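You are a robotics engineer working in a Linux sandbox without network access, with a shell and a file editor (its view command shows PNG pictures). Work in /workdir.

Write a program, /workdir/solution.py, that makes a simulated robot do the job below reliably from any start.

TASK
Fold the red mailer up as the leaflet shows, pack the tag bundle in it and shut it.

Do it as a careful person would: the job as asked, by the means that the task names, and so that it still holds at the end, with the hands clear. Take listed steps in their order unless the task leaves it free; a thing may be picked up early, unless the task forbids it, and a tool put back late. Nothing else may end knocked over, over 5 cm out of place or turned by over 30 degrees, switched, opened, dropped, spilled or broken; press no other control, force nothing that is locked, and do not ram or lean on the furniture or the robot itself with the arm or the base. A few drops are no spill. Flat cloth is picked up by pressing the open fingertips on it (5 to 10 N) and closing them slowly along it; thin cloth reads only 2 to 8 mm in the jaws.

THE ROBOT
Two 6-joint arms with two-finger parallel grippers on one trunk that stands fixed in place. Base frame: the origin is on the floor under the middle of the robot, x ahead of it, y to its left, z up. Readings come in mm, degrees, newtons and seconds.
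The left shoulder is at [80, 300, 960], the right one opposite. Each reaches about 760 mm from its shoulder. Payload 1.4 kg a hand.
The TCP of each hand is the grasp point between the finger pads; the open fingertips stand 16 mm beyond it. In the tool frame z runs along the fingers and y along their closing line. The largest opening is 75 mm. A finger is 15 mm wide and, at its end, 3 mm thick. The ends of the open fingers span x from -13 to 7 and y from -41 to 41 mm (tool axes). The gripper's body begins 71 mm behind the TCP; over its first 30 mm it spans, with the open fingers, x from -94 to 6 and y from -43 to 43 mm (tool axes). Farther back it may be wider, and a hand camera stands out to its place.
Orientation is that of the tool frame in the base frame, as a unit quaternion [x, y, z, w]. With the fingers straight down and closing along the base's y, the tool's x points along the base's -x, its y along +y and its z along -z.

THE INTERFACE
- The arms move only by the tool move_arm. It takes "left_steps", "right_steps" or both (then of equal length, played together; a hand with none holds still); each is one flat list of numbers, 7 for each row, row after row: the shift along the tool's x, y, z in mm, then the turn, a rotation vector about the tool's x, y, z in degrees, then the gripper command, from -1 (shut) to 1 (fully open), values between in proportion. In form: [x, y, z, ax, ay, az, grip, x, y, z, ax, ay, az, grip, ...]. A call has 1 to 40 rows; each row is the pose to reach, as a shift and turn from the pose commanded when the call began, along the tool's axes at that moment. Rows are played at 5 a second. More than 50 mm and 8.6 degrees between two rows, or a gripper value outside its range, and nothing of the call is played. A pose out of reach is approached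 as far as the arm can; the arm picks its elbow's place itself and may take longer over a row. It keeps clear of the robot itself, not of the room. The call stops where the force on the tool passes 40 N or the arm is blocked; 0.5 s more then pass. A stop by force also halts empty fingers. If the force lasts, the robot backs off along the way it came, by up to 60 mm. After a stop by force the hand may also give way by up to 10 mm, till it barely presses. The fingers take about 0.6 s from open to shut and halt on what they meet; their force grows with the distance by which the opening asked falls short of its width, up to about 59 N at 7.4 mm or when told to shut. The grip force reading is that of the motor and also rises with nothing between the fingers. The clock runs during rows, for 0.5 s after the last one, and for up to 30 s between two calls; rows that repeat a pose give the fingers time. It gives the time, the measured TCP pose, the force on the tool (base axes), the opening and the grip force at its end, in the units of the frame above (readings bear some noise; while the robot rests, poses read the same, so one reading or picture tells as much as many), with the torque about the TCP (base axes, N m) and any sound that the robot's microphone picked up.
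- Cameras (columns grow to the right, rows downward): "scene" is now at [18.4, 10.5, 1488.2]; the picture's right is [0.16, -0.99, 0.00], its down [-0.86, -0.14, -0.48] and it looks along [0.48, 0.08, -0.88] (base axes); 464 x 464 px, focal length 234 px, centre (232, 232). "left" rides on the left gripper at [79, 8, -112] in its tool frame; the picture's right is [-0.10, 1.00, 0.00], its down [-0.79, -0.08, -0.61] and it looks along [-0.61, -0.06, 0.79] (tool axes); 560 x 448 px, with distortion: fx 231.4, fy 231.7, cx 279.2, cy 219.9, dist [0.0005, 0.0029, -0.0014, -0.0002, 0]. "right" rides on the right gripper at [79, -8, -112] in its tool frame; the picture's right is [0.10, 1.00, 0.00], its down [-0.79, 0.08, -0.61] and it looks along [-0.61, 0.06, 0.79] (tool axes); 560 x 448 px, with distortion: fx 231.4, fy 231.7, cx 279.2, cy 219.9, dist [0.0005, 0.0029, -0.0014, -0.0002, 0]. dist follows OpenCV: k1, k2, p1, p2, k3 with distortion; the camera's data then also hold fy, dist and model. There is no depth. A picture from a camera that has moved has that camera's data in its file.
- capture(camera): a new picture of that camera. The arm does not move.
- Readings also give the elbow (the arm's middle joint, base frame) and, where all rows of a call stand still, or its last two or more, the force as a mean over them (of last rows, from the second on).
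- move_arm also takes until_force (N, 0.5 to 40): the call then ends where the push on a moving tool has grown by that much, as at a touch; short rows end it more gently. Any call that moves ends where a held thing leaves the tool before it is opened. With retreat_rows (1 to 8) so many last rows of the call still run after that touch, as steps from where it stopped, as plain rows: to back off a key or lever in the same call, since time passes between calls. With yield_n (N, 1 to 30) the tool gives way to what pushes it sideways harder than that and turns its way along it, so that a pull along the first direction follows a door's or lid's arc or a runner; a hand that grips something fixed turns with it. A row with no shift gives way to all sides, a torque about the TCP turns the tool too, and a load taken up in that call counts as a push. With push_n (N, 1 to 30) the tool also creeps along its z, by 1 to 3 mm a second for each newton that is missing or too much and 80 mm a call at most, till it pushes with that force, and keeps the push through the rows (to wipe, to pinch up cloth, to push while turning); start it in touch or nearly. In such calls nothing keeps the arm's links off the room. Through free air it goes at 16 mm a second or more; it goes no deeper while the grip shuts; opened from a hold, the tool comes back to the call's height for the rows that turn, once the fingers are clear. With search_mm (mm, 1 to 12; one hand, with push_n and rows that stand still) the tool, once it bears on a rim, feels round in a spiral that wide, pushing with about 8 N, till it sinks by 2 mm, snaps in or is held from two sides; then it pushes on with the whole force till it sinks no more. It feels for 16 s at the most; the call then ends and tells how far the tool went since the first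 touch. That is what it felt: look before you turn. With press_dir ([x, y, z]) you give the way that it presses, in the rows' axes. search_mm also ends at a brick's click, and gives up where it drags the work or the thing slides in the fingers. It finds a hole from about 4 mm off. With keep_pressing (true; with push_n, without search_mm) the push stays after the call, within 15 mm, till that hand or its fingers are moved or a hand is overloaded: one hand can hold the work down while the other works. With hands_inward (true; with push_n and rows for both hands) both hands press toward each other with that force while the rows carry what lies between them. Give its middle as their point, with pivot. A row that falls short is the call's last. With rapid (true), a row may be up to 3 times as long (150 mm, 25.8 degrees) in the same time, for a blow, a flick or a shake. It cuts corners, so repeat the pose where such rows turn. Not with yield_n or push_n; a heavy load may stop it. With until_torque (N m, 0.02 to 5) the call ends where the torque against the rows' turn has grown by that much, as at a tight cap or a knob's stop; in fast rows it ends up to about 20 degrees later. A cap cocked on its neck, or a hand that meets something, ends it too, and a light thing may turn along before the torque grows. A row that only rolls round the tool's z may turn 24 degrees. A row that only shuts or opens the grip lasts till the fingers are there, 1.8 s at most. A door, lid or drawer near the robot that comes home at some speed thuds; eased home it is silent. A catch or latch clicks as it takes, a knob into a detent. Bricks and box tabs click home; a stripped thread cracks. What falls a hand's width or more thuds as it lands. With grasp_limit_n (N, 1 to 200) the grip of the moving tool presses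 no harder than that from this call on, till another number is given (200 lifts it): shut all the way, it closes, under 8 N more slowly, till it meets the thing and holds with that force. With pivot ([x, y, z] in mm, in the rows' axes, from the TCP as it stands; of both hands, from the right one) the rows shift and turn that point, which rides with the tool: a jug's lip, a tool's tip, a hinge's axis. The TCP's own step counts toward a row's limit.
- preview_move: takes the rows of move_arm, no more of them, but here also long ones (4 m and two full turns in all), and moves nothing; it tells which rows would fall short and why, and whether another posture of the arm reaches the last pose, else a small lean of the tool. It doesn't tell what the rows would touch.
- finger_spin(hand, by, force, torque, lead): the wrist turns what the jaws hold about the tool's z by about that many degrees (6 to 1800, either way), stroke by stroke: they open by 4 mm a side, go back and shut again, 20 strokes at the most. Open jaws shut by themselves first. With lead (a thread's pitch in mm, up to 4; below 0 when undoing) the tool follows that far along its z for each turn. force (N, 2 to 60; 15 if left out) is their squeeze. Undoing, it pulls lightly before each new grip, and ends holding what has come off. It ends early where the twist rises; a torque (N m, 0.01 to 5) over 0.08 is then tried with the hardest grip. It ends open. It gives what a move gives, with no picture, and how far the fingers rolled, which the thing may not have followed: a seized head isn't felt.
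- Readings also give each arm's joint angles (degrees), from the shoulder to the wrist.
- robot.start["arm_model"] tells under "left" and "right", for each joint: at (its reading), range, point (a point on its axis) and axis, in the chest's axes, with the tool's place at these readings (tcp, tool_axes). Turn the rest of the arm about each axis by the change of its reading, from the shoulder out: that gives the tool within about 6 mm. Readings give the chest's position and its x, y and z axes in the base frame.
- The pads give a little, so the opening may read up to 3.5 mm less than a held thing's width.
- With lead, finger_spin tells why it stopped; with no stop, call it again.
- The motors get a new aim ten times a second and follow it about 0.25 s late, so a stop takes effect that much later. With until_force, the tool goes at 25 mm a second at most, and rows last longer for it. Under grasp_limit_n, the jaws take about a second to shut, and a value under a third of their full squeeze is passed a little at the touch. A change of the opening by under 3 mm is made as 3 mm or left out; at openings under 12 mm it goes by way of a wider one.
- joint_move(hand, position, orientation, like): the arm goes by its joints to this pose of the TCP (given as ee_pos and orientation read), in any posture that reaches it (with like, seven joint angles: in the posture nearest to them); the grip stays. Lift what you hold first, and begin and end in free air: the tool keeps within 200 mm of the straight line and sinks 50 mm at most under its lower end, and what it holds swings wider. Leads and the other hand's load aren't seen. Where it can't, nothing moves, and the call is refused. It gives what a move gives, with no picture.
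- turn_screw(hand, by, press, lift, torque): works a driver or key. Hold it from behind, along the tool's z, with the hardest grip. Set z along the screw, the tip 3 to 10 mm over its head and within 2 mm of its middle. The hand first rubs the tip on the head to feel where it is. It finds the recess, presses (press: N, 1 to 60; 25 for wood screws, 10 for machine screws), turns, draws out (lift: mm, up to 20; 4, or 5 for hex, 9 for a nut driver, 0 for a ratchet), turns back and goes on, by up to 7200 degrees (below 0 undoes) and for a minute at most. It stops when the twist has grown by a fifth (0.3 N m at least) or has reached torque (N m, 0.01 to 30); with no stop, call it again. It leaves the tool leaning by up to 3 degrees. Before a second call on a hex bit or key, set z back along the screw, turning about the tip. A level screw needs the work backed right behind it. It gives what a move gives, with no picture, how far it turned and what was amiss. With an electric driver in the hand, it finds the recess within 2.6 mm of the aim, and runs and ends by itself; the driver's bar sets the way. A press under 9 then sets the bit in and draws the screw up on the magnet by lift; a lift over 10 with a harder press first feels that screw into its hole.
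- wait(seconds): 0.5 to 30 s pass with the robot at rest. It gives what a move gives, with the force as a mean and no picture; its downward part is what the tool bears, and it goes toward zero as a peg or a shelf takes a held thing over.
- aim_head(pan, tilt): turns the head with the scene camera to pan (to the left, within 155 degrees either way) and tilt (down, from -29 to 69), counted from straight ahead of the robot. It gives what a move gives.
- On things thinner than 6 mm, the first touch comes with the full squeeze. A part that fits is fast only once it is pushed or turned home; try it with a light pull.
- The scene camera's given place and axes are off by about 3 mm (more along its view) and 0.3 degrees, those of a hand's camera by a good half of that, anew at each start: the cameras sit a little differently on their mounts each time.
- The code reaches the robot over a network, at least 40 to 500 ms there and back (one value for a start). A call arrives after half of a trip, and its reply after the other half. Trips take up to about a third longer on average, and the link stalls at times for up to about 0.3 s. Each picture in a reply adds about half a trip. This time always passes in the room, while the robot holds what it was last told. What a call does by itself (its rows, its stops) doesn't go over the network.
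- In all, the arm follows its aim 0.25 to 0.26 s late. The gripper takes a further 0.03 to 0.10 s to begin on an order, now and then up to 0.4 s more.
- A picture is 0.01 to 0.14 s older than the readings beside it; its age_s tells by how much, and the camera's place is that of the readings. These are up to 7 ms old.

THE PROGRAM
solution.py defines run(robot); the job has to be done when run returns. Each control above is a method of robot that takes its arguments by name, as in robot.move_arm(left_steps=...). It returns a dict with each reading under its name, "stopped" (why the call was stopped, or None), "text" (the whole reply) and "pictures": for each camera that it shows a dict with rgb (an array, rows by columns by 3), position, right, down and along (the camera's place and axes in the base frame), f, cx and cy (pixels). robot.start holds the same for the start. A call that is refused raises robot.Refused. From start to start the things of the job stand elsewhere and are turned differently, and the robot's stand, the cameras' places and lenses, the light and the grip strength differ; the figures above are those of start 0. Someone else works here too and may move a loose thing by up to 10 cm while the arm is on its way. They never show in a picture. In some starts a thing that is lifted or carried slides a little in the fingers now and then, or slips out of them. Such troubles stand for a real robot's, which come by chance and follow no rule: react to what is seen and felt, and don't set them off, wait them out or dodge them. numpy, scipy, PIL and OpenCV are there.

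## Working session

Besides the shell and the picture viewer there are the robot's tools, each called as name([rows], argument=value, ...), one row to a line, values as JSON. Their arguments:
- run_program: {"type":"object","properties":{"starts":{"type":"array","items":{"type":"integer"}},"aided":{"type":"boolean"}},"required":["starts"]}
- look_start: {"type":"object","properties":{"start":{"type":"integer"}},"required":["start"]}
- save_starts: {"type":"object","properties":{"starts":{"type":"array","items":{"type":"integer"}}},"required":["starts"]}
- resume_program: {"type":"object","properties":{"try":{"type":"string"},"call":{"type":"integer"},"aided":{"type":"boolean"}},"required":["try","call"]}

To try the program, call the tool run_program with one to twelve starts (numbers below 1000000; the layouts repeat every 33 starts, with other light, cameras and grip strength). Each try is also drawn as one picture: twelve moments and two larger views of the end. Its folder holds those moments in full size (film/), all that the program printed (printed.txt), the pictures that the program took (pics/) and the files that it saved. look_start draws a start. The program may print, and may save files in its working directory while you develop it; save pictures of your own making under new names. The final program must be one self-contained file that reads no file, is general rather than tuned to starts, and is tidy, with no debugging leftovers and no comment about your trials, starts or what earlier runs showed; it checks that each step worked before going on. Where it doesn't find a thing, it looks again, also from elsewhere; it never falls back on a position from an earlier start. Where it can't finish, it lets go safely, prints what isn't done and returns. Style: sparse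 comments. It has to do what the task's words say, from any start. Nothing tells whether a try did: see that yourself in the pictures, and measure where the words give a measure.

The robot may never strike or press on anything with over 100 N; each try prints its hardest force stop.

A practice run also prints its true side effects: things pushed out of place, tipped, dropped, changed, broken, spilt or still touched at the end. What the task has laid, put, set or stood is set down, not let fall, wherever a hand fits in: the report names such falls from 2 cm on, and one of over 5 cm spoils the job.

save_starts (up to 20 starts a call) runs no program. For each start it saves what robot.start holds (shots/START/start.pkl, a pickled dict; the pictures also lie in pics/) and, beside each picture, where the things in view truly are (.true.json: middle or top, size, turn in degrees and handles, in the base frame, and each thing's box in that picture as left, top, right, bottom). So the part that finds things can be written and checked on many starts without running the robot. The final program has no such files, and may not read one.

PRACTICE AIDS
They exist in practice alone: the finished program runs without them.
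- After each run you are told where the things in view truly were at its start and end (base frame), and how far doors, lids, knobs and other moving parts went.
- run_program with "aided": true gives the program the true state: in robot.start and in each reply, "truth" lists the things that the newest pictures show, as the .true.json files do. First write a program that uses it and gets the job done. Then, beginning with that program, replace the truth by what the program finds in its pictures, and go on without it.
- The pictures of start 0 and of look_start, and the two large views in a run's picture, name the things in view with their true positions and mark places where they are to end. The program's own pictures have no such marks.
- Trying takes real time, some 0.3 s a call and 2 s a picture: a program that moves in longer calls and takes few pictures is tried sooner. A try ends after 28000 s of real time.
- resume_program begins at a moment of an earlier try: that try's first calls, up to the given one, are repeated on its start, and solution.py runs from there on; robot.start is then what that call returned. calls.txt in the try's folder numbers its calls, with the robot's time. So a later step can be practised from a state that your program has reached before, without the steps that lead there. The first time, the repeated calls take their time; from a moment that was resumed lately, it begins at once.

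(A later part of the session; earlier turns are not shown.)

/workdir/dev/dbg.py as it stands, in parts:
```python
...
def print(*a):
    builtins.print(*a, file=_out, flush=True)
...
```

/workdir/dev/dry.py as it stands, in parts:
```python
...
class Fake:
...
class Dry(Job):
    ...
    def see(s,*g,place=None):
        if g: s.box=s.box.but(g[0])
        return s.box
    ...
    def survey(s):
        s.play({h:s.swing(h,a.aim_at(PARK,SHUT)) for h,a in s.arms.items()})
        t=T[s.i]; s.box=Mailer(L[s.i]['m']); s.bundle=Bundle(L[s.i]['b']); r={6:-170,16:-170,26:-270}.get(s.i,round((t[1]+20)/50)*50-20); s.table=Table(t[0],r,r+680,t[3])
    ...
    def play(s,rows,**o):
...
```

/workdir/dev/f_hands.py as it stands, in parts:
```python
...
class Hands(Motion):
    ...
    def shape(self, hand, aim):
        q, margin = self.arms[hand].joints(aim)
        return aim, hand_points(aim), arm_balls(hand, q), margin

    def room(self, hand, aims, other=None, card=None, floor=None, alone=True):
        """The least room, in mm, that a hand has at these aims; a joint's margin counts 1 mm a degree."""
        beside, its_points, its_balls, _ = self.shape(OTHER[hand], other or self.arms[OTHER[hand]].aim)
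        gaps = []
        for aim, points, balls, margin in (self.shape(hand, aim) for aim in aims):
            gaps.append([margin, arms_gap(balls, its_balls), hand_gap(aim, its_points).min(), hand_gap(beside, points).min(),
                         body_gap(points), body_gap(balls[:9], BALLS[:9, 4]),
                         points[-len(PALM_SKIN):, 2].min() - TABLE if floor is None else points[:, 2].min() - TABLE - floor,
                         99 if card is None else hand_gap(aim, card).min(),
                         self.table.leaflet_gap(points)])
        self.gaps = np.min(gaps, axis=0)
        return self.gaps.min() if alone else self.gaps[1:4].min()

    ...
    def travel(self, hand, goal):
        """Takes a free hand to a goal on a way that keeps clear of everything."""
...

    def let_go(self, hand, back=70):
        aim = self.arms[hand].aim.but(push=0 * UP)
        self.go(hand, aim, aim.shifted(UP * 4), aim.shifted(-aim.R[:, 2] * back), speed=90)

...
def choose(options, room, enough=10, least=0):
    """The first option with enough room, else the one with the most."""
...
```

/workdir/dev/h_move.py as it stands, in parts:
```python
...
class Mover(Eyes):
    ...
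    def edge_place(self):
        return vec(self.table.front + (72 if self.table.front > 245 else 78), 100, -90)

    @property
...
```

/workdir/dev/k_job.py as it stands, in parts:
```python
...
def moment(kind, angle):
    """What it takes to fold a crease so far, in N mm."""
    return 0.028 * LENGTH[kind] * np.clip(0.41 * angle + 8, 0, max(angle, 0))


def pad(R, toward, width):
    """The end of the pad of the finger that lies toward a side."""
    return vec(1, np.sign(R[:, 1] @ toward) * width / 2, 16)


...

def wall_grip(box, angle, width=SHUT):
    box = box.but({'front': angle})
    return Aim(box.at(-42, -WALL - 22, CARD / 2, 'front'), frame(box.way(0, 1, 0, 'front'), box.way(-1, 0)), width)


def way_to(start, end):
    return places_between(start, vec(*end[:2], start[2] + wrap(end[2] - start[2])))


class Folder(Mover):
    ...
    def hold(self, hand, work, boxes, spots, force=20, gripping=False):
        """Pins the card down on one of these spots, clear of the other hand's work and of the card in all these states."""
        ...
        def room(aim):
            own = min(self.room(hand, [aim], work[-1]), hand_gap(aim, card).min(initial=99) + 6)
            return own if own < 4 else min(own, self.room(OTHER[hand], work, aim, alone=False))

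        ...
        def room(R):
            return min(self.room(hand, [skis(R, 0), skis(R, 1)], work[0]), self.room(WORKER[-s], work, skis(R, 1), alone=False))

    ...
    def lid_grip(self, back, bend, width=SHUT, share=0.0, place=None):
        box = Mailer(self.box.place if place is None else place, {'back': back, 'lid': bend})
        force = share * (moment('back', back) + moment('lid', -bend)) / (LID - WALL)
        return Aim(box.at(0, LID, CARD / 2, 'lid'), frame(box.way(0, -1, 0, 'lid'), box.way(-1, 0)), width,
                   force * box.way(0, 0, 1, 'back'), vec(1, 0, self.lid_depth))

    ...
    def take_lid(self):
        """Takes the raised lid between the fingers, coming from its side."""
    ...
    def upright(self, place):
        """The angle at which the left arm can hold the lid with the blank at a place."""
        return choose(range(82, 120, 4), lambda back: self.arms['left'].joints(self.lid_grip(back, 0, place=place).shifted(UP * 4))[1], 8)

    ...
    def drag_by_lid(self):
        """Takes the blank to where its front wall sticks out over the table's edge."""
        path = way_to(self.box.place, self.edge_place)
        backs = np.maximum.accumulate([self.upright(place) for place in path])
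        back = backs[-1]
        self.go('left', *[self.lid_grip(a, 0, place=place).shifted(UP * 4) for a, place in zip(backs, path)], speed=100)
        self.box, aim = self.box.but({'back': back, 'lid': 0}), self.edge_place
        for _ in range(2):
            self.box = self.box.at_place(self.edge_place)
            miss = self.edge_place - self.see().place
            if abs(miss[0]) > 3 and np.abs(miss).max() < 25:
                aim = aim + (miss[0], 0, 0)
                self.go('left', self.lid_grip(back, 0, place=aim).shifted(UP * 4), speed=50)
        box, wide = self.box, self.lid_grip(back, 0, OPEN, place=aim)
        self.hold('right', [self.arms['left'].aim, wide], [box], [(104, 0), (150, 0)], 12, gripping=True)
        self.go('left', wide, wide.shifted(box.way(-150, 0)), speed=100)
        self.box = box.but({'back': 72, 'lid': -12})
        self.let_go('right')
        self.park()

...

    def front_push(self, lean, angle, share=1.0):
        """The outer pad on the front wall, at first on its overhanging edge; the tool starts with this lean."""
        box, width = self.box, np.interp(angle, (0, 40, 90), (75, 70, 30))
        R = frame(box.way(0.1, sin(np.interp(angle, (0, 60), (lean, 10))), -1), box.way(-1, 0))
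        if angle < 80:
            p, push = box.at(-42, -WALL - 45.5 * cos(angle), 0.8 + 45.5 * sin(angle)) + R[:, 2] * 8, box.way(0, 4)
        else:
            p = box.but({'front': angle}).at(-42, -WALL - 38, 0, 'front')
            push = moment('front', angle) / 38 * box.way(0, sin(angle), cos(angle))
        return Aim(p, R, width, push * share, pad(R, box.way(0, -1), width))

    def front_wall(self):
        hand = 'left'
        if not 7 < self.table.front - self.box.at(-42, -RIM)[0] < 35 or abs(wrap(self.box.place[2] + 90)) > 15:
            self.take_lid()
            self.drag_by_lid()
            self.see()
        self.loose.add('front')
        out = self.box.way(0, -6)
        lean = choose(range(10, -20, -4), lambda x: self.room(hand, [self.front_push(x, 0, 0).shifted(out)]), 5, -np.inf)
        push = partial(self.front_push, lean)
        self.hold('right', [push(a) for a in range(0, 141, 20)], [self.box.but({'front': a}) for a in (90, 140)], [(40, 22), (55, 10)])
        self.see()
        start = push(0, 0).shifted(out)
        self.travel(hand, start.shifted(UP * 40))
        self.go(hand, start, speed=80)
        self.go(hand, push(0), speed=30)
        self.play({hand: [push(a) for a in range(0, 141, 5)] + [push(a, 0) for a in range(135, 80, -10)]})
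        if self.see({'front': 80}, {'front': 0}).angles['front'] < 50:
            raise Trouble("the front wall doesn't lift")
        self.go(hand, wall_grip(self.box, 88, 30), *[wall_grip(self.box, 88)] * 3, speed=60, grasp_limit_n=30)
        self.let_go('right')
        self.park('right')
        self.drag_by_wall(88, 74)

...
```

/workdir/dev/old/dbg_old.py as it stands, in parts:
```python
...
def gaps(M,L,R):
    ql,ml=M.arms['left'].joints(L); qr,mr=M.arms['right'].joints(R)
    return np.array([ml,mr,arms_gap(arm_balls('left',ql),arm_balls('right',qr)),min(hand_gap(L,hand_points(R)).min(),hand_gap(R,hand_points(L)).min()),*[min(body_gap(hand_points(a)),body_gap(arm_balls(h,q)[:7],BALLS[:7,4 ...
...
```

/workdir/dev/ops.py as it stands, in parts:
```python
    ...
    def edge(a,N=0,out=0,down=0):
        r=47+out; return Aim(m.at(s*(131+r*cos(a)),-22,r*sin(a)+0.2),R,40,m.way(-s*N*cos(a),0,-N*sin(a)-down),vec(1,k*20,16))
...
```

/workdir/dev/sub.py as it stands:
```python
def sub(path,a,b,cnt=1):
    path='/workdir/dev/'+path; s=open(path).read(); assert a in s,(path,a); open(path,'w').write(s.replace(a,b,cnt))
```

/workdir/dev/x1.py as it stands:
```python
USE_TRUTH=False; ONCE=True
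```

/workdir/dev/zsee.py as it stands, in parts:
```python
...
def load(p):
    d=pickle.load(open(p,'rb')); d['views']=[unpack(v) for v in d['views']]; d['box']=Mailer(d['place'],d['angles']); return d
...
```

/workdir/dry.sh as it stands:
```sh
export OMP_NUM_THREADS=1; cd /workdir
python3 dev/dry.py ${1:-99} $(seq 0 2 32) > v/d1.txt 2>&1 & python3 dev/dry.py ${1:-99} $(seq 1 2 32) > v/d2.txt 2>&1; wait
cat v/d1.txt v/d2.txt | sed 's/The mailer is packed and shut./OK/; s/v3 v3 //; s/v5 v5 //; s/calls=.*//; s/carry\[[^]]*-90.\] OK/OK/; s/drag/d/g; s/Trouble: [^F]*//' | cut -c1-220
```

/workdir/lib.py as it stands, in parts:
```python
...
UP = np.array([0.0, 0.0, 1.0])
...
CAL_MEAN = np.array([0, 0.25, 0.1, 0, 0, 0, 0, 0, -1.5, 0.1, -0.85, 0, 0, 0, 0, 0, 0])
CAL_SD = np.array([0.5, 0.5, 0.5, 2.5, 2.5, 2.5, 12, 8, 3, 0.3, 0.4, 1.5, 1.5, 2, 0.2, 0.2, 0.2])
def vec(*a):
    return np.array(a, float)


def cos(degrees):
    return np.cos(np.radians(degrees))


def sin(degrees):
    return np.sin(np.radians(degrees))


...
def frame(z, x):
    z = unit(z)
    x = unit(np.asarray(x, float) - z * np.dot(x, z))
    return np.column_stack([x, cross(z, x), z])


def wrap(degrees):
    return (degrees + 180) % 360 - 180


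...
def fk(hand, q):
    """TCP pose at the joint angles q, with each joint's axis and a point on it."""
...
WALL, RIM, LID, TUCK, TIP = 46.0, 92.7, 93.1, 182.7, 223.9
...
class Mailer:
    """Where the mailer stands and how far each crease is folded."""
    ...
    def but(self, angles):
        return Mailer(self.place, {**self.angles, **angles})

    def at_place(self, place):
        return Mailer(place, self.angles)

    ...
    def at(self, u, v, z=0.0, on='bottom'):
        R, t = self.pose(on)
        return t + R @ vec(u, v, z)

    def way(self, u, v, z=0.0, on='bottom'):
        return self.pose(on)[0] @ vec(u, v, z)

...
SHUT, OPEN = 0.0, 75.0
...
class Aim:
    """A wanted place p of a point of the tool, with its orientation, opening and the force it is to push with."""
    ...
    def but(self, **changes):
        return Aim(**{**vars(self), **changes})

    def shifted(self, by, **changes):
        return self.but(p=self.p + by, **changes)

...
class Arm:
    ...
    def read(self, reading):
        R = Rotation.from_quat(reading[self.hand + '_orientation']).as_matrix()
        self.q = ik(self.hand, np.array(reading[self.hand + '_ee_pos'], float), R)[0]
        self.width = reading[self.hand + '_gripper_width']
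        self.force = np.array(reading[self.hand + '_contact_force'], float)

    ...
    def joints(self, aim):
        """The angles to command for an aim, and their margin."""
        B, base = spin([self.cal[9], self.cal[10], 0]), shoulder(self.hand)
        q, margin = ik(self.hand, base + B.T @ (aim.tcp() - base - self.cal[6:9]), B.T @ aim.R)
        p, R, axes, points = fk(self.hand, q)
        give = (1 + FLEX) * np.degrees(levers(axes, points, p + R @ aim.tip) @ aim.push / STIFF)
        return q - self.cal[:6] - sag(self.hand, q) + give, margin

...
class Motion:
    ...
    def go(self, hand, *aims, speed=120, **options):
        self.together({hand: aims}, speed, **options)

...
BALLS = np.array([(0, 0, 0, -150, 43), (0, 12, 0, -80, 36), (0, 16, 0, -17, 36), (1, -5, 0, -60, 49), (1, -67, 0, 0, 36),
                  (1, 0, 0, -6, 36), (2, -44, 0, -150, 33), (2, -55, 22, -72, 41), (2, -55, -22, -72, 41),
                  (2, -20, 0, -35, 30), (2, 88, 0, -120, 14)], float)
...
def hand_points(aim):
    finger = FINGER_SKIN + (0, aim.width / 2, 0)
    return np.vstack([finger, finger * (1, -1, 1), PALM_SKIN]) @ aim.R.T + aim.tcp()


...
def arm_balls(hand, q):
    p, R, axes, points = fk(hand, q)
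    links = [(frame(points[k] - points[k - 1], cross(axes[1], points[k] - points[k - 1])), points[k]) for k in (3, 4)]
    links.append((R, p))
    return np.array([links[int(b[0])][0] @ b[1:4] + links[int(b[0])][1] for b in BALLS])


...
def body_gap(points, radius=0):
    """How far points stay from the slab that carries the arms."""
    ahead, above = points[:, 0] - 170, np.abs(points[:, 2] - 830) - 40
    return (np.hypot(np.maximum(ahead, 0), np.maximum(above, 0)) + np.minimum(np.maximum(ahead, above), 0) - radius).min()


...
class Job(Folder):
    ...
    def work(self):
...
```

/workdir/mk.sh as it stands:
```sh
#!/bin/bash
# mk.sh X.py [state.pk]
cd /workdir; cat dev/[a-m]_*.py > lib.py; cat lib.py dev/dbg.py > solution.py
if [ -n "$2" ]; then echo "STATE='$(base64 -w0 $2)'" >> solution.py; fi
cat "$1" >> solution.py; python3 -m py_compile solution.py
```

```bash
cd /workdir; cat > /tmp/e.py <<'E'
import sys; sys.path.insert(0,'dev')
from sub import sub
s=open('dev/k_job.py').read()
a=s.index('    def front_push(self'); b=s.index('        self.play({hand: [push(a) for a in range(0, 141, 5)]')
s=s[:a]+'''    def front_room(self, box, lean):
        return self.room('left', [front_push(box, lean, 0, 0).shifted(box.way(0, -lean / 2))])

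    def front_wall(self):
        hand = 'left'
        if not 4 < self.table.front - self.box.at(-42, -RIM)[0] < 35 or abs(wrap(self.box.place[2] + 85)) > 18 or self.front_room(self.box, 6) < 0:
            self.take_lid()
            self.drag_by_lid()
            self.see()
        self.loose.add('front')
        lean = choose(range(10, 5, -1), partial(self.front_room, self.box), 1)

        def push(angle, share=1.0):
            return front_push(self.box, lean, angle, share)
        self.hold('right', [push(a) for a in range(0, 141, 20)], [self.box.but({'front': a}) for a in (90, 140)], [(40, 22), (55, 10)])
        start = front_push(self.see(), lean, 0, 0).shifted(self.box.way(0, -lean / 2))
        self.travel(hand, start.shifted(self.box.way(0, 12, 30)))
        self.go(hand, start.shifted(UP * 14), start, push(0), speed=35)
'''+s[b:]
s=s.replace('''def wall_grip(box''','''def front_push(box, lean, angle, share=1.0):
    """The outer pad on the front wall, at first on its overhanging edge; the tool starts with this lean."""
    width = np.interp(angle, (0, 40, 90), (75, 70, 30))
    R = frame(box.way(0.1, sin(np.interp(angle, (0, 60), (lean, 10))), -1), box.way(-1, 0))
    if angle < 80:
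        depth = np.interp(angle, (0, 20), (lean - 2, 8))
        p, push = box.at(-42, -WALL - 45.5 * cos(angle), 0.8 + 45.5 * sin(angle)) + R[:, 2] * depth, box.way(0, 4)
    else:
        p = box.but({'front': angle}).at(-42, -WALL - 38, 0, 'front')
        push = moment('front', angle) / 38 * box.way(0, sin(angle), cos(angle))
    return Aim(p, R, width, push * share, pad(R, box.way(0, -1), width))


def wall_grip(box''')
a=s.index('        path = way_to(self.box.place, self.edge_place)'); b=s.index("        box, wide = self.box, self.lid_grip(back, 0, OPEN")
s=s[:a]+'''        goal = choose((self.edge_place + (x, 0, 0) for x in range(14)), lambda place: self.front_room(Mailer(place), 8), 2, -np.inf)
        path = way_to(self.box.place, goal)
        backs = np.maximum.accumulate([self.upright(place) for place in path])
        back, aim = backs[-1], goal
        self.go('left', *[self.lid_grip(a, 0, place=place).shifted(UP * 4) for a, place in zip(backs, path)], speed=100)
        self.box = self.box.but({'back': back, 'lid': 0})
        for _ in range(2):
            self.box = self.box.at_place(goal)
            miss = (Mailer(goal).at(-42, -RIM) - self.see().at(-42, -RIM))[0]
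            if not 1.5 < abs(miss) < 25:
                break
            aim = aim + (miss, 0, 0)
            self.go('left', self.lid_grip(back, 0, place=aim).shifted(UP * 4), speed=50)
'''+s[b:]
open('dev/k_job.py','w').write(s)
sub('h_move.py','''        return vec(self.table.front + (72 if self.table.front > 245 else 78), 100, -90)
''','''        """Where the front wall sticks out over the table's edge."""
        return vec(self.table.front + 79, 100, -80) if self.table.front < 345 else vec(self.table.front + 73, 100, -90)
''')
sub('f_hands.py','''        q, margin = self.arms[hand].joints(aim)
        return aim, hand_points(aim), arm_balls(hand, q), margin
''','''        q, margin = self.arms[hand].joints(aim)
        return aim, hand_points(aim), arm_balls(hand, q), (q, margin)
''')
sub('f_hands.py','''        for aim, points, balls, margin in (self.shape(hand, aim) for aim in aims):
''','''        for aim, points, balls, (q, margin) in (self.shape(hand, aim) for aim in aims):
            commanded = hand_points(Aim(*fk(hand, q)[:2], aim.width, tip=0 * UP))
''')
sub('f_hands.py','body_gap(points), body_gap(balls[:9], BALLS[:9, 4]),','body_gap(commanded), body_gap(balls[:6], BALLS[:6, 4]),')
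E
python3 /tmp/e.py; ./mk.sh dev/x1.py; cat > /tmp/t3.py <<'E'
import sys; sys.path.insert(0,'/workdir/dev'); sys.path.insert(0,'/workdir')
from dry import *
np.set_printoptions(precision=1)
print(CAL_MEAN,CAL_SD)
import glob
for p in sorted(glob.glob('runs/079*/state1.pk'))+['runs/073_start11/state1.pk']:
    st=pickle.load(open(p,'rb')); M=Dry(Fake(0)); M.i=0; M.name='x'; M.log=[]; M.low={}; M.survey()
    M.arms['left'].cal=st['arms']['left'][0]; print(p,M.arms['left'].cal[:11])
    for lean,x,yaw in ((6,202.5,-80),(10,207.5,-80),(10,207.5,-90)):
        a=front_push(Mailer((300,100,yaw)),lean,0,0); a=a.shifted(vec(x-a.p[0],0,0)); M.room('left',[a]); print('   ',M.gaps[4:6],end='')
    print()
E
python3 /tmp/t3.py
```

```text
[ 0.   0.2  0.1  0.   0.   0.   0.   0.  -1.5  0.1 -0.8  0.   0.   0.   0.   0.   0. ] [ 0.5  0.5  0.5  2.5  2.5  2.5 12.   8.   3.   0.3  0.4  1.5  1.5  2.   0.2  0.2  0.2]
runs/079_start0/state1.pk [ 0.3  0.9 -0.2 -0.1  1.2 -3.  -0.7 -3.4 -1.5 -0.1 -1.4]
    [-7.2 47.7]    [-7.5 40.4]    [-6.3 37.4]
runs/079_start1/state1.pk [-0.2  0.7 -0.2  2.1  0.6  1.2  9.3  0.9 -0.8 -0.  -1.1]
    [-10.2  41.8]    [-10.7  35. ]    [-12.   32.5]
runs/079_start12/state1.pk [-0.2  0.3 -0.2  1.5 -0.3 -1.5  2.4 -1.8 -1.8 -0.  -0.7]
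    [-4.4 46. ]    [-4.7 38.8]    [-3.  36.1]
runs/079_start8/state1.pk [ 0.1  0.3 -0.3 -1.5  0.   2.9 -6.8  2.2 -1.2  0.1 -0.8]
    [ 1.3 49.9]    [ 1.1 42.4]    [-2.  39.3]
runs/073_start11/state1.pk [ 0.2  0.4  0.   2.2  1.2 -1.9  7.   2.3 -0.9  0.  -0.7]
    [-8.1 44.7]    [-8.5 37.7]    [-6.8 35. ]
```

```bash
cd /workdir; cat > /tmp/e.py <<'E'
import sys; sys.path.insert(0,'dev')
from sub import sub
sub('f_hands.py','body_gap(commanded), body_gap','min(body_gap(points), body_gap(commanded)) + 6, body_gap')
E
python3 /tmp/e.py; ./mk.sh dev/x1.py; bash dry.sh 2>&1 | sed 's/carry\[[^]]*\]/c/; s/d2:[0-9]* //g' | tr '\n' ';' | cut -c1-2500
```

```text
0 xe=222 c OK ;      front wal hold r bodyH -1;      front wal front_wall l bodyH 1;      front wal front_wall l links 2;      front wal front_wall r links -6;      front wal front_wall r bodyH 0;2 xe=318 d1:13 OK ;4 xe=220 c OK ;      front wal hold r bodyH -1;      front wal front_wall l bodyH 1;      front wal front_wall l links 2;      front wal front_wall r links -6;      front wal front_wall r bodyH 0;6 xe=270 c OK ;      front wal front_wall l links 3;      front wal front_wall r links -6;8 xe=319 OK ;10 xe=318 OK ;12 xe=270 c OK ;      front wal front_wall l links 3;      front wal front_wall r links -6;14 xe=319 c OK ;16 xe=269 c OK ;      front wal front_wall l links 3;      front wal front_wall r links -6;18 xe=369 d1:21 OK ;20 xe=417 c OK ;22 xe=372 d1:10 d1:18 OK ;      packing t pack r margin 4;24 xe=221 c OK ;      front wal hold r bodyH -1;      front wal front_wall l bodyH 1;      front wal front_wall l links 2;      front wal front_wall r links -6;      front wal front_wall r bodyH 0;26 xe=322 OK ;28 xe=320 OK ;30 xe=419 d1:7 d1:15 OK ;32 xe=269 c OK ;      front wal front_wall l links 3;      front wal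 front_wall r links -6;1 xe=371 c OK ;3 xe=269 c OK ;      front wal front_wall l links 3;      front wal front_wall r links -6;5 xe=370 d1:13 d1:18 d1:18 OK ;7 xe=317 OK ;9 xe=268 c OK ;      front wal front_wall l links 3;      front wal front_wall r links -6;11 xe=271 OK ;      front wal front_wall l links 3;      front wal front_wall r links -6;13 xe=320 c OK ;15 xe=319 c OK ;17 xe=319 c OK ;19 xe=320 d1:14 d1:17 OK ;21 xe=319 d1:19 OK ;23 xe=370 d1:8 d1:18 OK ;25 xe=267 OK ;      front wal front_wall l links 3;      front wal front_wall r links -6;27 xe=219 c OK ;      front wal hold r bodyH -2;      front wal front_wall l bodyH 2;      front wal front_wall l links 2;      front wal front_wall r links -6;      front wal front_wall r bodyH -0;29 xe=272 c OK ;      front wal front_wall l links 3;      front wal front_wall r links -6;31 xe=269 c OK ;      front wal front_wall l links 3;      front wal front_wall r links -6;
```

```bash
cd /workdir; cat > /tmp/e.py <<'E'
import sys; sys.path.insert(0,'dev')
from sub import sub
sub('k_job.py','own = min(self.room(hand, [aim], work[-1]), hand_gap','own = min(self.room(hand, [aim, aim.shifted(-aim.R[:, 2] * 60)], work[-1]), hand_gap')
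sub('k_job.py','''self.hold('right', [push(a) for a in range(0, 141, 20)], [self.box.but({'front': a}) for a in (90, 140)], [(40, 22), (55, 10)])''',
'''self.hold('right', [push(a) for a in range(0, 141, 20)] + [wall_grip(self.box, 88)],
                  [self.box.but({'front': a}) for a in (90, 140)], [(40, 22), (55, 10)])''')
sub('f_hands.py','def let_go(self, hand, back=70):','def let_go(self, hand, back=60):')
E
python3 /tmp/e.py; ./mk.sh dev/x1.py; bash dry.sh 2>&1 | sed 's/carry\[[^]]*\]/c/; s/d2:[0-9]* //g' | tr '\n' ';' | cut -c1-2500
```

```text
0 xe=222 c OK ;      front wal front_wall l bodyH 1;2 xe=318 d1:13 OK ;4 xe=220 c OK ;      front wal front_wall l bodyH 1;6 xe=270 c OK ;8 xe=319 OK ;10 xe=318 OK ;12 xe=270 c OK ;14 xe=319 c OK ;16 xe=269 c OK ;18 xe=369 d1:21 OK ;20 xe=417 c OK ;22 xe=372 d1:10 d1:18 OK ;      packing t pack r margin 4;24 xe=221 c OK ;      front wal front_wall l bodyH 1;26 xe=322 OK ;28 xe=320 OK ;30 xe=419 d1:7 d1:15 OK ;32 xe=269 c OK ;1 xe=371 c OK ;3 xe=269 c OK ;5 xe=370 d1:13 d1:18 d1:18 OK ;7 xe=317 OK ;9 xe=268 c OK ;11 xe=271 OK ;13 xe=320 c OK ;15 xe=319 c OK ;17 xe=319 c OK ;19 xe=320 d1:14 d1:17 OK ;21 xe=319 d1:19 OK ;23 xe=370 d1:8 d1:18 OK ;25 xe=267 OK ;27 xe=219 c OK ;      front wal front_wall l bodyH 2;29 xe=272 c OK ;31 xe=269 c OK ;
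```

run_program(starts=[0,1,12,20,2], aided=true)

```text
start 0: the program ran to its end; ended at 756 s after 377 calls; force stops 0; side effects: none; picture: runs/081_start0/film.png
truly, at the start (base frame, mm): red mailer middle [353.0, 194.0, 741.0], turned -73.0 degrees; tag bundle middle [480.0, -62.0, 751.0], turned -123.0 degrees; red mailer inside top [357.0, 195.0, 742.0], turned -73.0 degrees; red mailer left wall top middle [316.0, 319.0, 741.0], turned to -0.0 degrees (shut 90.0, open 0.0); red mailer left outer wall middle [323.0, 294.0, 741.0], turned to -0.0 degrees (shut 90.0, open 0.0); red mailer left inner wall middle [308.0, 343.0, 741.0], turned to 0.0 degrees (shut 90.0, open 0.0); red mailer left front ear middle [260.0, 268.0, 741.0], turned to -0.0 degrees (shut 90.0, open 0.0); red mailer left back ear middle [390.0, 307.0, 741.0], turned to 0.0 degrees (shut 90.0, open 0.0); red mailer front wall middle [287.0, 174.0, 741.0], turned to 0.0 degrees (shut 90.0, open 0.0); red mailer back wall middle [420.0, 214.0, 741.0], turned to -0.0 degrees (shut 90.0, open 0.0); red mailer left lid wing middle [461.0, 320.0, 741.0], turned to 0.0 degrees (shut 90.0, open 0.0); red mailer lid middle [485.0, 234.0, 741.0], turned to -0.0 degrees (shut 90.0, open 0.0); red mailer right front ear middle [317.0, 81.0, 741.0], turned to -0.0 degrees (shut 90.0, open 0.0); red mailer right outer wall middle [383.0, 94.0, 741.0], turned to -0.0 degrees (shut 90.0, open 0.0); red mailer right back ear middle [446.0, 120.0, 741.0], turned to 0.0 degrees (shut 90.0, open 0.0); red mailer right wall top middle [391.0, 69.0, 741.0], turned to -0.0 degrees (shut 90.0, open 0.0)
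truly, at the end (base frame, mm): red mailer left wall top middle [393.0, 156.0, 788.0], turned to 92.2 degrees (shut 90.0, open 0.0); red mailer left front ear middle [366.0, 155.0, 763.0], turned to 89.4 degrees (shut 90.0, open 0.0); red mailer left outer wall middle [393.0, 158.0, 765.0], turned to 89.4 degrees (shut 90.0, open 0.0); red mailer left inner wall middle [393.0, 153.0, 765.0], turned to 86.9 degrees (shut 90.0, open 0.0); red mailer left lid wing middle [393.0, 150.0, 769.0], turned to 88.7 degrees (shut 90.0, open 0.0)
truly, parts that move: red mailer left wall top turns from 90 (shut) to 0 (open) degrees: -0 at the start, -0 to 103.1 on the way, 92.2 at the end; red mailer left outer wall turns from 90 (shut) to 0 (open) degrees: -0 at the start, -0 to 90.6 on the way, 89.4 at the end; red mailer left inner wall turns from 90 (shut) to 0 (open) degrees: 0 at the start, 0 to 113.1 on the way, 86.9 at the end; red mailer left front ear turns from 90 (shut) to 0 (open) degrees: -0 at the start, -0 to 102.3 on the way, 89.4 at the end; red mailer left back ear turns from 90 (shut) to 0 (open) degrees: 0 at the start, -4.4 to 99.5 on the way, 89.4 at the end; red mailer front wall turns from 90 (shut) to 0 (open) degrees: 0 at the start, 0 to 89.8 on the way, 89.4 at the end; red mailer back wall turns from 90 (shut) to 0 (open) degrees: -0 at the start, -0 to 139.8 on the way, 91.1 at the end; red mailer left lid wing turns from 90 (shut) to 0 (open) degrees: 0 at the start, -0.2 to 172 on the way, 88.7 at the end

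start 1: the program ran to its end; ended at 651 s after 372 calls; force stops 0; side effects: none; picture: runs/081_start1/film.png
truly, at the start (base frame, mm): red mailer middle [489.0, 232.0, 741.0], turned -101.0 degrees; tag bundle middle [594.0, -22.0, 751.0], turned -15.0 degrees; red mailer inside top [493.0, 231.0, 742.0], turned -101.0 degrees; red mailer front wall middle [421.0, 245.0, 741.0], turned to 0.0 degrees (shut 90.0, open 0.0); red mailer left front ear middle [441.0, 341.0, 741.0], turned to -0.0 degrees (shut 90.0, open 0.0); red mailer right front ear middle [403.0, 149.0, 741.0], turned to -0.0 degrees (shut 90.0, open 0.0); red mailer left outer wall middle [509.0, 334.0, 741.0], turned to -0.0 degrees (shut 90.0, open 0.0); red mailer right outer wall middle [469.0, 129.0, 741.0], turned to -0.0 degrees (shut 90.0, open 0.0); red mailer left wall top middle [514.0, 360.0, 741.0], turned to -0.0 degrees (shut 90.0, open 0.0); red mailer right wall top middle [464.0, 104.0, 741.0], turned to -0.0 degrees (shut 90.0, open 0.0); red mailer left inner wall middle [519.0, 384.0, 741.0], turned to 0.0 degrees (shut 90.0, open 0.0); red mailer right inner wall middle [459.0, 79.0, 741.0], turned to 0.0 degrees (shut 90.0, open 0.0); red mailer back wall middle [557.0, 218.0, 741.0], turned to -0.0 degrees (shut 90.0, open 0.0); red mailer left back ear middle [574.0, 315.0, 741.0], turned to 0.0 degrees (shut 90.0, open 0.0); red mailer right back ear middle [536.0, 123.0, 741.0], turned to 0.0 degrees (shut 90.0, open 0.0)
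truly, at the end (base frame, mm): red mailer left wall top middle [416.0, 161.0, 788.0], turned to 91.9 degrees (shut 90.0, open 0.0); red mailer left front ear middle [389.0, 159.0, 763.0], turned to 89.4 degrees (shut 90.0, open 0.0); red mailer left outer wall middle [416.0, 163.0, 765.0], turned to 89.4 degrees (shut 90.0, open 0.0); red mailer left lid wing middle [416.0, 155.0, 769.0], turned to 88.7 degrees (shut 90.0, open 0.0); red mailer left inner wall middle [416.0, 158.0, 765.0], turned to 87.2 degrees (shut 90.0, open 0.0)
truly, parts that move: red mailer front wall turns from 90 (shut) to 0 (open) degrees: 0 at the start, 0 to 90.9 on the way, 89.1 at the end; red mailer left front ear turns from 90 (shut) to 0 (open) degrees: -0 at the start, -0.1 to 96.7 on the way, 89.4 at the end; red mailer right front ear turns from 90 (shut) to 0 (open) degrees: -0 at the start, -0.1 to 91.6 on the way, 89.4 at the end; red mailer left outer wall turns from 90 (shut) to 0 (open) degrees: -0 at the start, -0.1 to 90.6 on the way, 89.4 at the end; red mailer right outer wall turns from 90 (shut) to 0 (open) degrees: -0 at the start, -2.9 to 90.6 on the way, 89.4 at the end; red mailer left wall top turns from 90 (shut) to 0 (open) degrees: -0 at the start, -0 to 103.2 on the way, 91.9 at the end; red mailer right wall top turns from 90 (shut) to 0 (open) degrees: -0 at the start, -0 to 102.9 on the way, 93.1 at the end; red mailer left inner wall turns from 90 (shut) to 0 (open) degrees: 0 at the start, 0 to 112.9 on the way, 87.2 at the end

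start 12: the program ran to its end; ended at 662 s after 382 calls; force stops 1, the hardest at 42 N; side effects: tag mailer lid is still touched; picture: runs/081_start12/film.png
truly, at the start (base frame, mm): red mailer middle [384.0, 73.0, 741.0], turned -112.0 degrees; tag bundle middle [504.0, -100.0, 753.0], turned 5.0 degrees; red mailer inside top [387.0, 71.0, 742.0], turned -112.0 degrees; red mailer front wall middle [320.0, 98.0, 741.0], turned to 0.0 degrees (shut 90.0, open 0.0); red mailer left front ear middle [358.0, 189.0, 741.0], turned to 0.0 degrees (shut 90.0, open 0.0); red mailer left outer wall middle [423.0, 169.0, 741.0], turned to -0.0 degrees (shut 90.0, open 0.0); red mailer left wall top middle [432.0, 193.0, 741.0], turned to -0.0 degrees (shut 90.0, open 0.0); red mailer right front ear middle [284.0, 7.0, 741.0], turned to -0.0 degrees (shut 90.0, open 0.0); red mailer left inner wall middle [442.0, 217.0, 741.0], turned to 0.0 degrees (shut 90.0, open 0.0); red mailer left back ear middle [483.0, 138.0, 741.0], turned to 0.0 degrees (shut 90.0, open 0.0); red mailer back wall middle [448.0, 47.0, 741.0], turned to -0.0 degrees (shut 90.0, open 0.0); red mailer right outer wall middle [345.0, -24.0, 741.0], turned to -0.0 degrees (shut 90.0, open 0.0); red mailer right wall top middle [335.0, -48.0, 741.0], turned to -0.0 degrees (shut 90.0, open 0.0); red mailer right back ear middle [410.0, -43.0, 741.0], turned to -0.0 degrees (shut 90.0, open 0.0); red mailer right inner wall middle [326.0, -72.0, 741.0], turned to -0.0 degrees (shut 90.0, open 0.0); red mailer lid middle [512.0, 21.0, 741.0], turned to -0.0 degrees (shut 90.0, open 0.0)
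truly, at the end (base frame, mm): red mailer middle [394.0, 94.0, 741.0], turned -90.0 degrees; tag bundle middle [398.0, 73.0, 753.0], turned 92.0 degrees; red mailer lid middle [396.0, 94.0, 802.0], turned to 70.2 degrees (shut 90.0, open 0.0); red mailer right wall top middle [393.0, 15.0, 788.0], turned to 93.4 degrees (shut 90.0, open 0.0); red mailer tuck flap middle [351.0, 94.0, 796.0], turned to 102.0 degrees (shut 90.0, open 0.0); red mailer right lid wing middle [389.0, 21.0, 787.0], turned to 87.9 degrees (shut 90.0, open 0.0); red mailer back wall middle [439.0, 94.0, 765.0], turned to 91.3 degrees (shut 90.0, open 0.0); red mailer left lid wing middle [390.0, 167.0, 787.0], turned to 88.0 degrees (shut 90.0, open 0.0); red mailer right outer wall middle [393.0, 13.0, 765.0], turned to 89.4 degrees (shut 90.0, open 0.0); red mailer left wall top middle [394.0, 173.0, 788.0], turned to 92.6 degrees (shut 90.0, open 0.0); red mailer front wall middle [347.0, 94.0, 764.0], turned to 88.8 degrees (shut 90.0, open 0.0); red mailer left inner wall middle [394.0, 170.0, 765.0], turned to 86.5 degrees (shut 90.0, open 0.0); red mailer left outer wall middle [394.0, 175.0, 765.0], turned to 89.4 degrees (shut 90.0, open 0.0); red mailer left front ear middle [367.0, 173.0, 763.0], turned to 89.4 degrees (shut 90.0, open 0.0); mailer leaflet middle [756.0, 186.0, 882.0], turned -89.0 degrees
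truly, parts that move: red mailer front wall turns from 90 (shut) to 0 (open) degrees: 0 at the start, 0 to 89.5 on the way, 88.8 at the end; red mailer left front ear turns from 90 (shut) to 0 (open) degrees: 0 at the start, 0 to 95.4 on the way, 89.4 at the end; red mailer left outer wall turns from 90 (shut) to 0 (open) degrees: -0 at the start, -0.1 to 90.5 on the way, 89.4 at the end; red mailer left wall top turns from 90 (shut) to 0 (open) degrees: -0 at the start, -0 to 103.3 on the way, 92.6 at the end; red mailer right front ear turns from 90 (shut) to 0 (open) degrees: -0 at the start, -0 to 90.1 on the way, 90 at the end; red mailer left inner wall turns from 90 (shut) to 0 (open) degrees: 0 at the start, 0 to 112.7 on the way, 86.5 at the end; red mailer left back ear turns from 90 (shut) to 0 (open) degrees: 0 at the start, -2.5 to 90.9 on the way, 89.4 at the end; red mailer back wall turns from 90 (shut) to 0 (open) degrees: -0 at the start, -0 to 139 on the way, 91.3 at the end

start 20: the program ran to its end; ended at 730 s after 388 calls; force stops 0; side effects: none; picture: runs/081_start20/film.png
truly, at the start (base frame, mm): red mailer middle [564.0, 176.0, 741.0], turned 66.0 degrees; tag bundle middle [598.0, -95.0, 751.0], turned 145.0 degrees; red mailer inside top [560.0, 178.0, 742.0], turned 66.0 degrees; red mailer tuck flap middle [379.0, 261.0, 741.0], turned to -0.0 degrees (shut 90.0, open 0.0); red mailer left lid wing middle [400.0, 153.0, 741.0], turned to 0.0 degrees (shut 90.0, open 0.0); red mailer lid middle [438.0, 233.0, 741.0], turned to -0.0 degrees (shut 90.0, open 0.0); red mailer right lid wing middle [474.0, 315.0, 741.0], turned to 0.0 degrees (shut 90.0, open 0.0); red mailer back wall middle [500.0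, 205.0, 741.0], turned to -0.0 degrees (shut 90.0, open 0.0); red mailer left back ear middle [461.0, 115.0, 741.0], turned to 0.0 degrees (shut 90.0, open 0.0); red mailer right back ear middle [542.0, 293.0, 741.0], turned to 0.0 degrees (shut 90.0, open 0.0); red mailer left outer wall middle [520.0, 81.0, 741.0], turned to -0.0 degrees (shut 90.0, open 0.0); red mailer left wall top middle [510.0, 58.0, 741.0], turned to 0.0 degrees (shut 90.0, open 0.0); red mailer left inner wall middle [499.0, 35.0, 741.0], turned to 0.0 degrees (shut 90.0, open 0.0); red mailer right outer wall middle [607.0, 272.0, 741.0], turned to -0.0 degrees (shut 90.0, open 0.0); red mailer right wall top middle [617.0, 295.0, 741.0], turned to -0.0 degrees (shut 90.0, open 0.0); red mailer right inner wall middle [628.0, 318.0, 741.0], turned to -0.0 degrees (shut 90.0, open 0.0)
truly, at the end (base frame, mm): red mailer left wall top middle [456.0, 154.0, 788.0], turned to 92.1 degrees (shut 90.0, open 0.0)
truly, parts that move: red mailer tuck flap turns from 90 (shut) to 0 (open) degrees: -0 at the start, -0 to 124.1 on the way, 88 at the end; red mailer left lid wing turns from 90 (shut) to 0 (open) degrees: 0 at the start, -0.1 to 172 on the way, 88.7 at the end; red mailer lid turns from 90 (shut) to 0 (open) degrees: -0 at the start, -44.8 to 91.4 on the way, 91.4 at the end; red mailer right lid wing turns from 90 (shut) to 0 (open) degrees: 0 at the start, -0.4 to 172 on the way, 88.7 at the end; red mailer back wall turns from 90 (shut) to 0 (open) degrees: -0 at the start, -0.1 to 140.9 on the way, 91.2 at the end; red mailer left back ear turns from 90 (shut) to 0 (open) degrees: 0 at the start, -6.4 to 102.7 on the way, 89.4 at the end; red mailer right back ear turns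 from 90 (shut) to 0 (open) degrees: 0 at the start, -6.4 to 93.2 on the way, 90.1 at the end; red mailer left outer wall turns from 90 (shut) to 0 (open) degrees: -0 at the start, -0 to 90.6 on the way, 89.4 at the end

start 2: the program ran to its end; ended at 250 s after 130 calls; force stops 0; side effects: tag mailer is still touched; picture: runs/081_start2/film.png
truly, at the start (base frame, mm): red mailer middle [465.0, 103.0, 741.0], turned 27.0 degrees; tag bundle middle [714.0, -44.0, 751.0], turned 168.0 degrees; red mailer inside top [463.0, 106.0, 742.0], turned 27.0 degrees; red mailer left lid wing middle [322.0, 186.0, 741.0], turned to 0.0 degrees (shut 90.0, open 0.0); red mailer left back ear middle [347.0, 119.0, 741.0], turned to 0.0 degrees (shut 90.0, open 0.0); red mailer lid middle [402.0, 226.0, 741.0], turned to -0.0 degrees (shut 90.0, open 0.0); red mailer back wall middle [433.0, 165.0, 741.0], turned to -0.0 degrees (shut 90.0, open 0.0); red mailer tuck flap middle [373.0, 284.0, 741.0], turned to -0.0 degrees (shut 90.0, open 0.0); red mailer left outer wall middle [372.0, 55.0, 741.0], turned to -0.0 degrees (shut 90.0, open 0.0); red mailer left wall top middle [349.0, 44.0, 741.0], turned to -0.0 degrees (shut 90.0, open 0.0); red mailer left inner wall middle [327.0, 32.0, 741.0], turned to -0.0 degrees (shut 90.0, open 0.0); red mailer right lid wing middle [481.0, 268.0, 741.0], turned to 0.0 degrees (shut 90.0, open 0.0); red mailer right back ear middle [521.0, 208.0, 741.0], turned to 0.0 degrees (shut 90.0, open 0.0); red mailer left front ear middle [409.0, -2.0, 741.0], turned to -0.0 degrees (shut 90.0, open 0.0); red mailer front wall middle [497.0, 41.0, 741.0], turned to 0.0 degrees (shut 90.0, open 0.0); red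 mailer right outer wall middle [558.0, 150.0, 741.0], turned to -0.0 degrees (shut 90.0, open 0.0)
truly, at the end (base frame, mm): red mailer middle [397.0, 101.0, 741.0], turned -80.0 degrees; tag bundle middle [585.0, -78.0, 751.0], turned 170.0 degrees; red mailer inside top [401.0, 102.0, 742.0], turned -80.0 degrees; red mailer right outer wall middle [415.0, -2.0, 741.0], turned to 0.0 degrees (shut 90.0, open 0.0); red mailer right back ear middle [467.0, 14.0, 761.0], turned to -0.9 degrees (shut 90.0, open 0.0); red mailer right wall top middle [419.0, -27.0, 741.0], turned to 0.3 degrees (shut 90.0, open 0.0); red mailer front wall middle [329.0, 89.0, 741.0], turned to 0.1 degrees (shut 90.0, open 0.0); red mailer left front ear middle [313.0, 186.0, 741.0], turned to 0.7 degrees (shut 90.0, open 0.0); red mailer back wall middle [451.0, 111.0, 763.0], turned to 68.2 degrees (shut 90.0, open 0.0); red mailer right front ear middle [347.0, -7.0, 741.0], turned to 0.1 degrees (shut 90.0, open 0.0); red mailer right inner wall middle [424.0, -52.0, 741.0], turned to 0.1 degrees (shut 90.0, open 0.0); red mailer left outer wall middle [379.0, 204.0, 741.0], turned to 0.4 degrees (shut 90.0, open 0.0); red mailer right lid wing middle [502.0, 29.0, 822.0], turned to 0.1 degrees (shut 90.0, open 0.0); red mailer left wall top middle [374.0, 229.0, 741.0], turned to -0.0 degrees (shut 90.0, open 0.0); red mailer left back ear middle [433.0, 207.0, 761.0], turned to -0.9 degrees (shut 90.0, open 0.0); red mailer lid middle [486.0, 117.0, 821.0], turned to -15.1 degrees (shut 90.0, open 0.0)
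truly, parts that move: red mailer left lid wing turns from 90 (shut) to 0 (open) degrees: 0 at the start, 0 to 0.1 on the way, 0.1 at the end; red mailer left back ear turns from 90 (shut) to 0 (open) degrees: 0 at the start, -7.5 to 0.1 on the way, -0.9 at the end; red mailer lid turns from 90 (shut) to 0 (open) degrees: -0 at the start, -46 to 22.6 on the way, -15.1 at the end; red mailer back wall turns from 90 (shut) to 0 (open) degrees: -0 at the start, -0.1 to 141.5 on the way, 68.2 at the end; red mailer tuck flap turns from 90 (shut) to 0 (open) degrees: -0 at the start, -0 to 5.4 on the way, 1.4 at the end; red mailer left outer wall turns from 90 (shut) to 0 (open) degrees: -0 at the start, -0 to 0.7 on the way, 0.4 at the end; red mailer left wall top turns from 90 (shut) to 0 (open) degrees: -0 at the start, -0 to -0 on the way, -0 at the end; red mailer left inner wall turns from 90 (shut) to 0 (open) degrees: -0 at the start, -0 to -0 on the way, -0 at the end
```

```bash
cd /workdir; sed -n '/== 10/,$p' runs/081_start12/out.txt | cut -c1-200; tail -7 runs/081_start2/out.txt | cut -c1-200; for s in 0 1 20; do echo $s; grep -A8 'fold_tuck' runs/081_start$s/out.txt | grep -v 'lid r'| cut -c1-150; done; grep -c click runs/081*/out.txt
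```

```text
== 10 shutting the lid call 331 t=573 cpu=34
 334 steady sr [412.  96. -93.] e[ 0.1 -1.1  0. ] 0.96/390 lid=-8 tuck=1 Lw=86 Ri=90/84 Rw=86
 338 steady sr [412.  97. -93.] e[-0.2 -0.4  0.2] 0.95/391 lid=-8 tuck=1 Lw=86 Ri=90/84 Rw=85
 345 fold_tuck slr [412.  96. -93.] e[-0.1 -0.8  0.1] 0.87/456 lid=-5 tuck=46 Lw=82 Ri=90/84 Rw=86
349    lid l at[-14.1 -11.9 110.7] err[-2.1 -1.4  0.6] push[ 0.4 -0.4 -1.8] F[-1.6 -4.2 -3.2] w32.0
        [415.  98. -93.] lid=24 tuck=110 Lw=86 Rw=106
353    lid l at[-11.4 -35.1  47.4] err[0.6 2.8 4.2] push[ 1.1  6.7 -8.7] F[ 0.7  0.4 -5.4] w31.7
354    lid r at[122.    3.5  85.5] err[ 0.3 -0.1 -1.6] push[0.3 0.8 1. ] F[-0.2 -0.8  2. ] w23.8
        [419.  96. -93.] lid=70 tuck=112 Lw=88 Rw=88
358    lid l at[-13.5 -10.7  58.5] err[-1.5  6.9 13.2] push[  2.4   5.4 -38. ] F[  3.1   7.1 -34.7] w55.1
359    lid r at[121.9   3.8  85.9] err[ 0.2  0.1 -1.3] push[0.1 0.9 0.8] F[-0.1 -0.9  1.2] w23.8
        [410.  97. -90.] lid=72 tuck=100 Lw=88 Rw=88
 364 attempt s [404.  99. -87.] e[ 2.  -0.5  0.2] 0.93/298 lid=56? tuck=55/99 Lw=87 Rw=86?
 367 steady sr [404.  99. -87.] e[ 1.5 -0.4 -0.1] 0.86/420 lid=71 tuck=64/99 Lw=87 Rw=86
 371 steady sr [403.  99. -87.] e[ 0.7 -0.5 -0.2] 0.97/473 lid=71 tuck=94/100 Lw=87 Rw=86
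375    lid l at[-12.4 -10.9 109.4] err[-0.4 -0.4 -0.7] push[ 0.4 -0.7  0.3] F[ 3.   5.1 -0.6] w32.4
        [405. 100. -87.] lid=71 tuck=101 Lw=88 Rw=88
379    lid l at[ -5.  -11.8  73.5] err[ 7.  26.1 30.3] push[  3.2   4.6 -18.8] F[  2.    3.  -14.6] w31.3
380    lid r at[120.    4.   85.7] err[-1.3 -0.8 -1.5] push[3.1 0.2 1.3] F[ 0.2 -2.8  2.5] w24.1
        [407.  99. -88.] lid=72 tuck=100 Lw=88 Rw=88
   ! 382 ['stops so far: 1, the hardest at 42 N', 'stopped in row 6 (left hand): the force on the tool passed its limit at 42 N (the readings are from after the stop); the commanded pose is now the me
Trouble: the arm stopped: stopped in row 6 (left hand): the force on the tool passed its limit at 42 N (the readings are from after the stop); the commanded pose is now the measured one
    382 take:653 < play:638 < together:675 < go:665 < lid:1755 < attempt:1818 [ 17.  127.8  56.8  43.4 145.7 286.  180.2  85.6 238.5]

== end call 382 t=662 cpu=37
 120 hold sr [394. 100. -77.] e[ 0.2  0.2 -0. ] 0.95/428 front=1 back=69 lid=-14
 124 front_wall sr [393. 100. -77.] e[-0.3  0.2 -0. ] 0.95/328 front=1 back=69 lid=-14
 130 front_wall slr [397. 101. -80.] e[-0.6 -0.6 -0.1] 0.93/321 front=-1 back=68 lid=-15
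Trouble: the front wall doesn't lift
    130 front_wall:1540 < attempt:1818 [ 21.1  75.8  30.6  33.1  94.4 132.   21.9  17.5 284.5]

== end call 130 t=249 cpu=20
0
 344 fold_tuck slr [412.  77. -90.] e[-0.5 -0.1 -0.1] 0.91/459 lid=-5 tuck=16/46 Lw=84 Rw=90
 351 fold_tuck slr [412.  78. -90.] e[-0.3 -0.  -0. ] 0.92/464 lid=-7 tuck=22/47 Lw=82/88 Rw=91
 358 fold_tuck slr [412.  78. -90.] e[-0.2  0.  -0.2] 0.91/460 lid=-8 tuck=23/48 Lw=81/88 Rw=90
362    lid l at[-13.7  -9.4 111.7] err[-1.7  1.1  1.6] push[ 0.6 -0.7 -2.8] F[ 0.7  2.1 -3.3] w31.7
        [412.  78. -89.] lid=22 tuck=114 Lw=88 Rw=106
366    lid l at[-12.5 -35.4  47.7] err[-0.5  2.5  4.5] push[  1.6   7.2 -10.5] F[ 0.7  0.4 -6.4] w31.5
        [416.  77. -89.] lid=72 tuck=113 Lw=88 Rw=91
371    lid l at[-11.6 -15.2  47.8] err[0.4 2.3 2.4] push[  0.6  -0.1 -14.6] F[  0.3   2.8 -13.8] w56.2
        [396.  77. -88.] lid=91 tuck=88 Lw=89 Rw=91
1
 353 fold_tuck slr [433.  83. -90.] e[ 0.4 -0.4 -0.1] 0.81/396 lid=-4 tuck=46 Lw=79/84 Rw=86
357    lid l at[-10.5   3.8 111.3] err[ 1.5 14.3  1.2] push[ 0.4 -3.1 -2.7] F[-2.7 -7.1 -4.3] w32.1
        [430.  80. -90.] lid=9 tuck=126 Lw=84 Rw=93
361    lid l at[-12.8 -34.8  45.5] err[-0.8  3.1  2.3] push[-0.5 -2.6  1.8] F[ 0.6  0.1 -4.2] w32.1
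        [425.  82. -88.] lid=69 tuck=128 Lw=88 Rw=88
366    lid l at[-12.1 -13.   47.2] err[-0.1  4.6  1.8] push[  0.9  -0.2 -11.9] F[ -1.7  -1.4 -11.5] w55.2
        [421.  82. -87.] lid=91 tuck=88 Lw=89 Rw=89
20
 369 fold_tuck slr [475.  77. -90.] e[ 0.3 -0.6 -0.3] 0.88/494 lid=-3 tuck=46 Lw=83/88 Rw=89
373    lid l at[-12.3   0.8 113.4] err[-0.3 11.3  3.3] push[ 1.6 -2.8 -4.7] F[ 1.5  0.2 -2.7] w32.2
        [473.  74. -90.] lid=12 tuck=121 Lw=88 Rw=94
377    lid l at[-11.8 -36.3  45.8] err[0.2 1.6 2.6] push[ 0.7  4.3 -4.6] F[-0.1 -0.7 -3.4] w32.2
        [470.  73. -88.] lid=70 tuck=124 Lw=88 Rw=88
382    lid l at[-12.4 -14.4  47.1] err[-0.4  3.1  1.7] push[  1.   -0.5 -11.8] F[  1.5   2.9 -10.5] w56.0
        [461.  76. -86.] lid=91 tuck=88 Lw=89 Rw=89
runs/081_start0/out.txt:2
runs/081_start1/out.txt:2
runs/081_start12/out.txt:2
runs/081_start2/out.txt:0
runs/081_start20/out.txt:2
```

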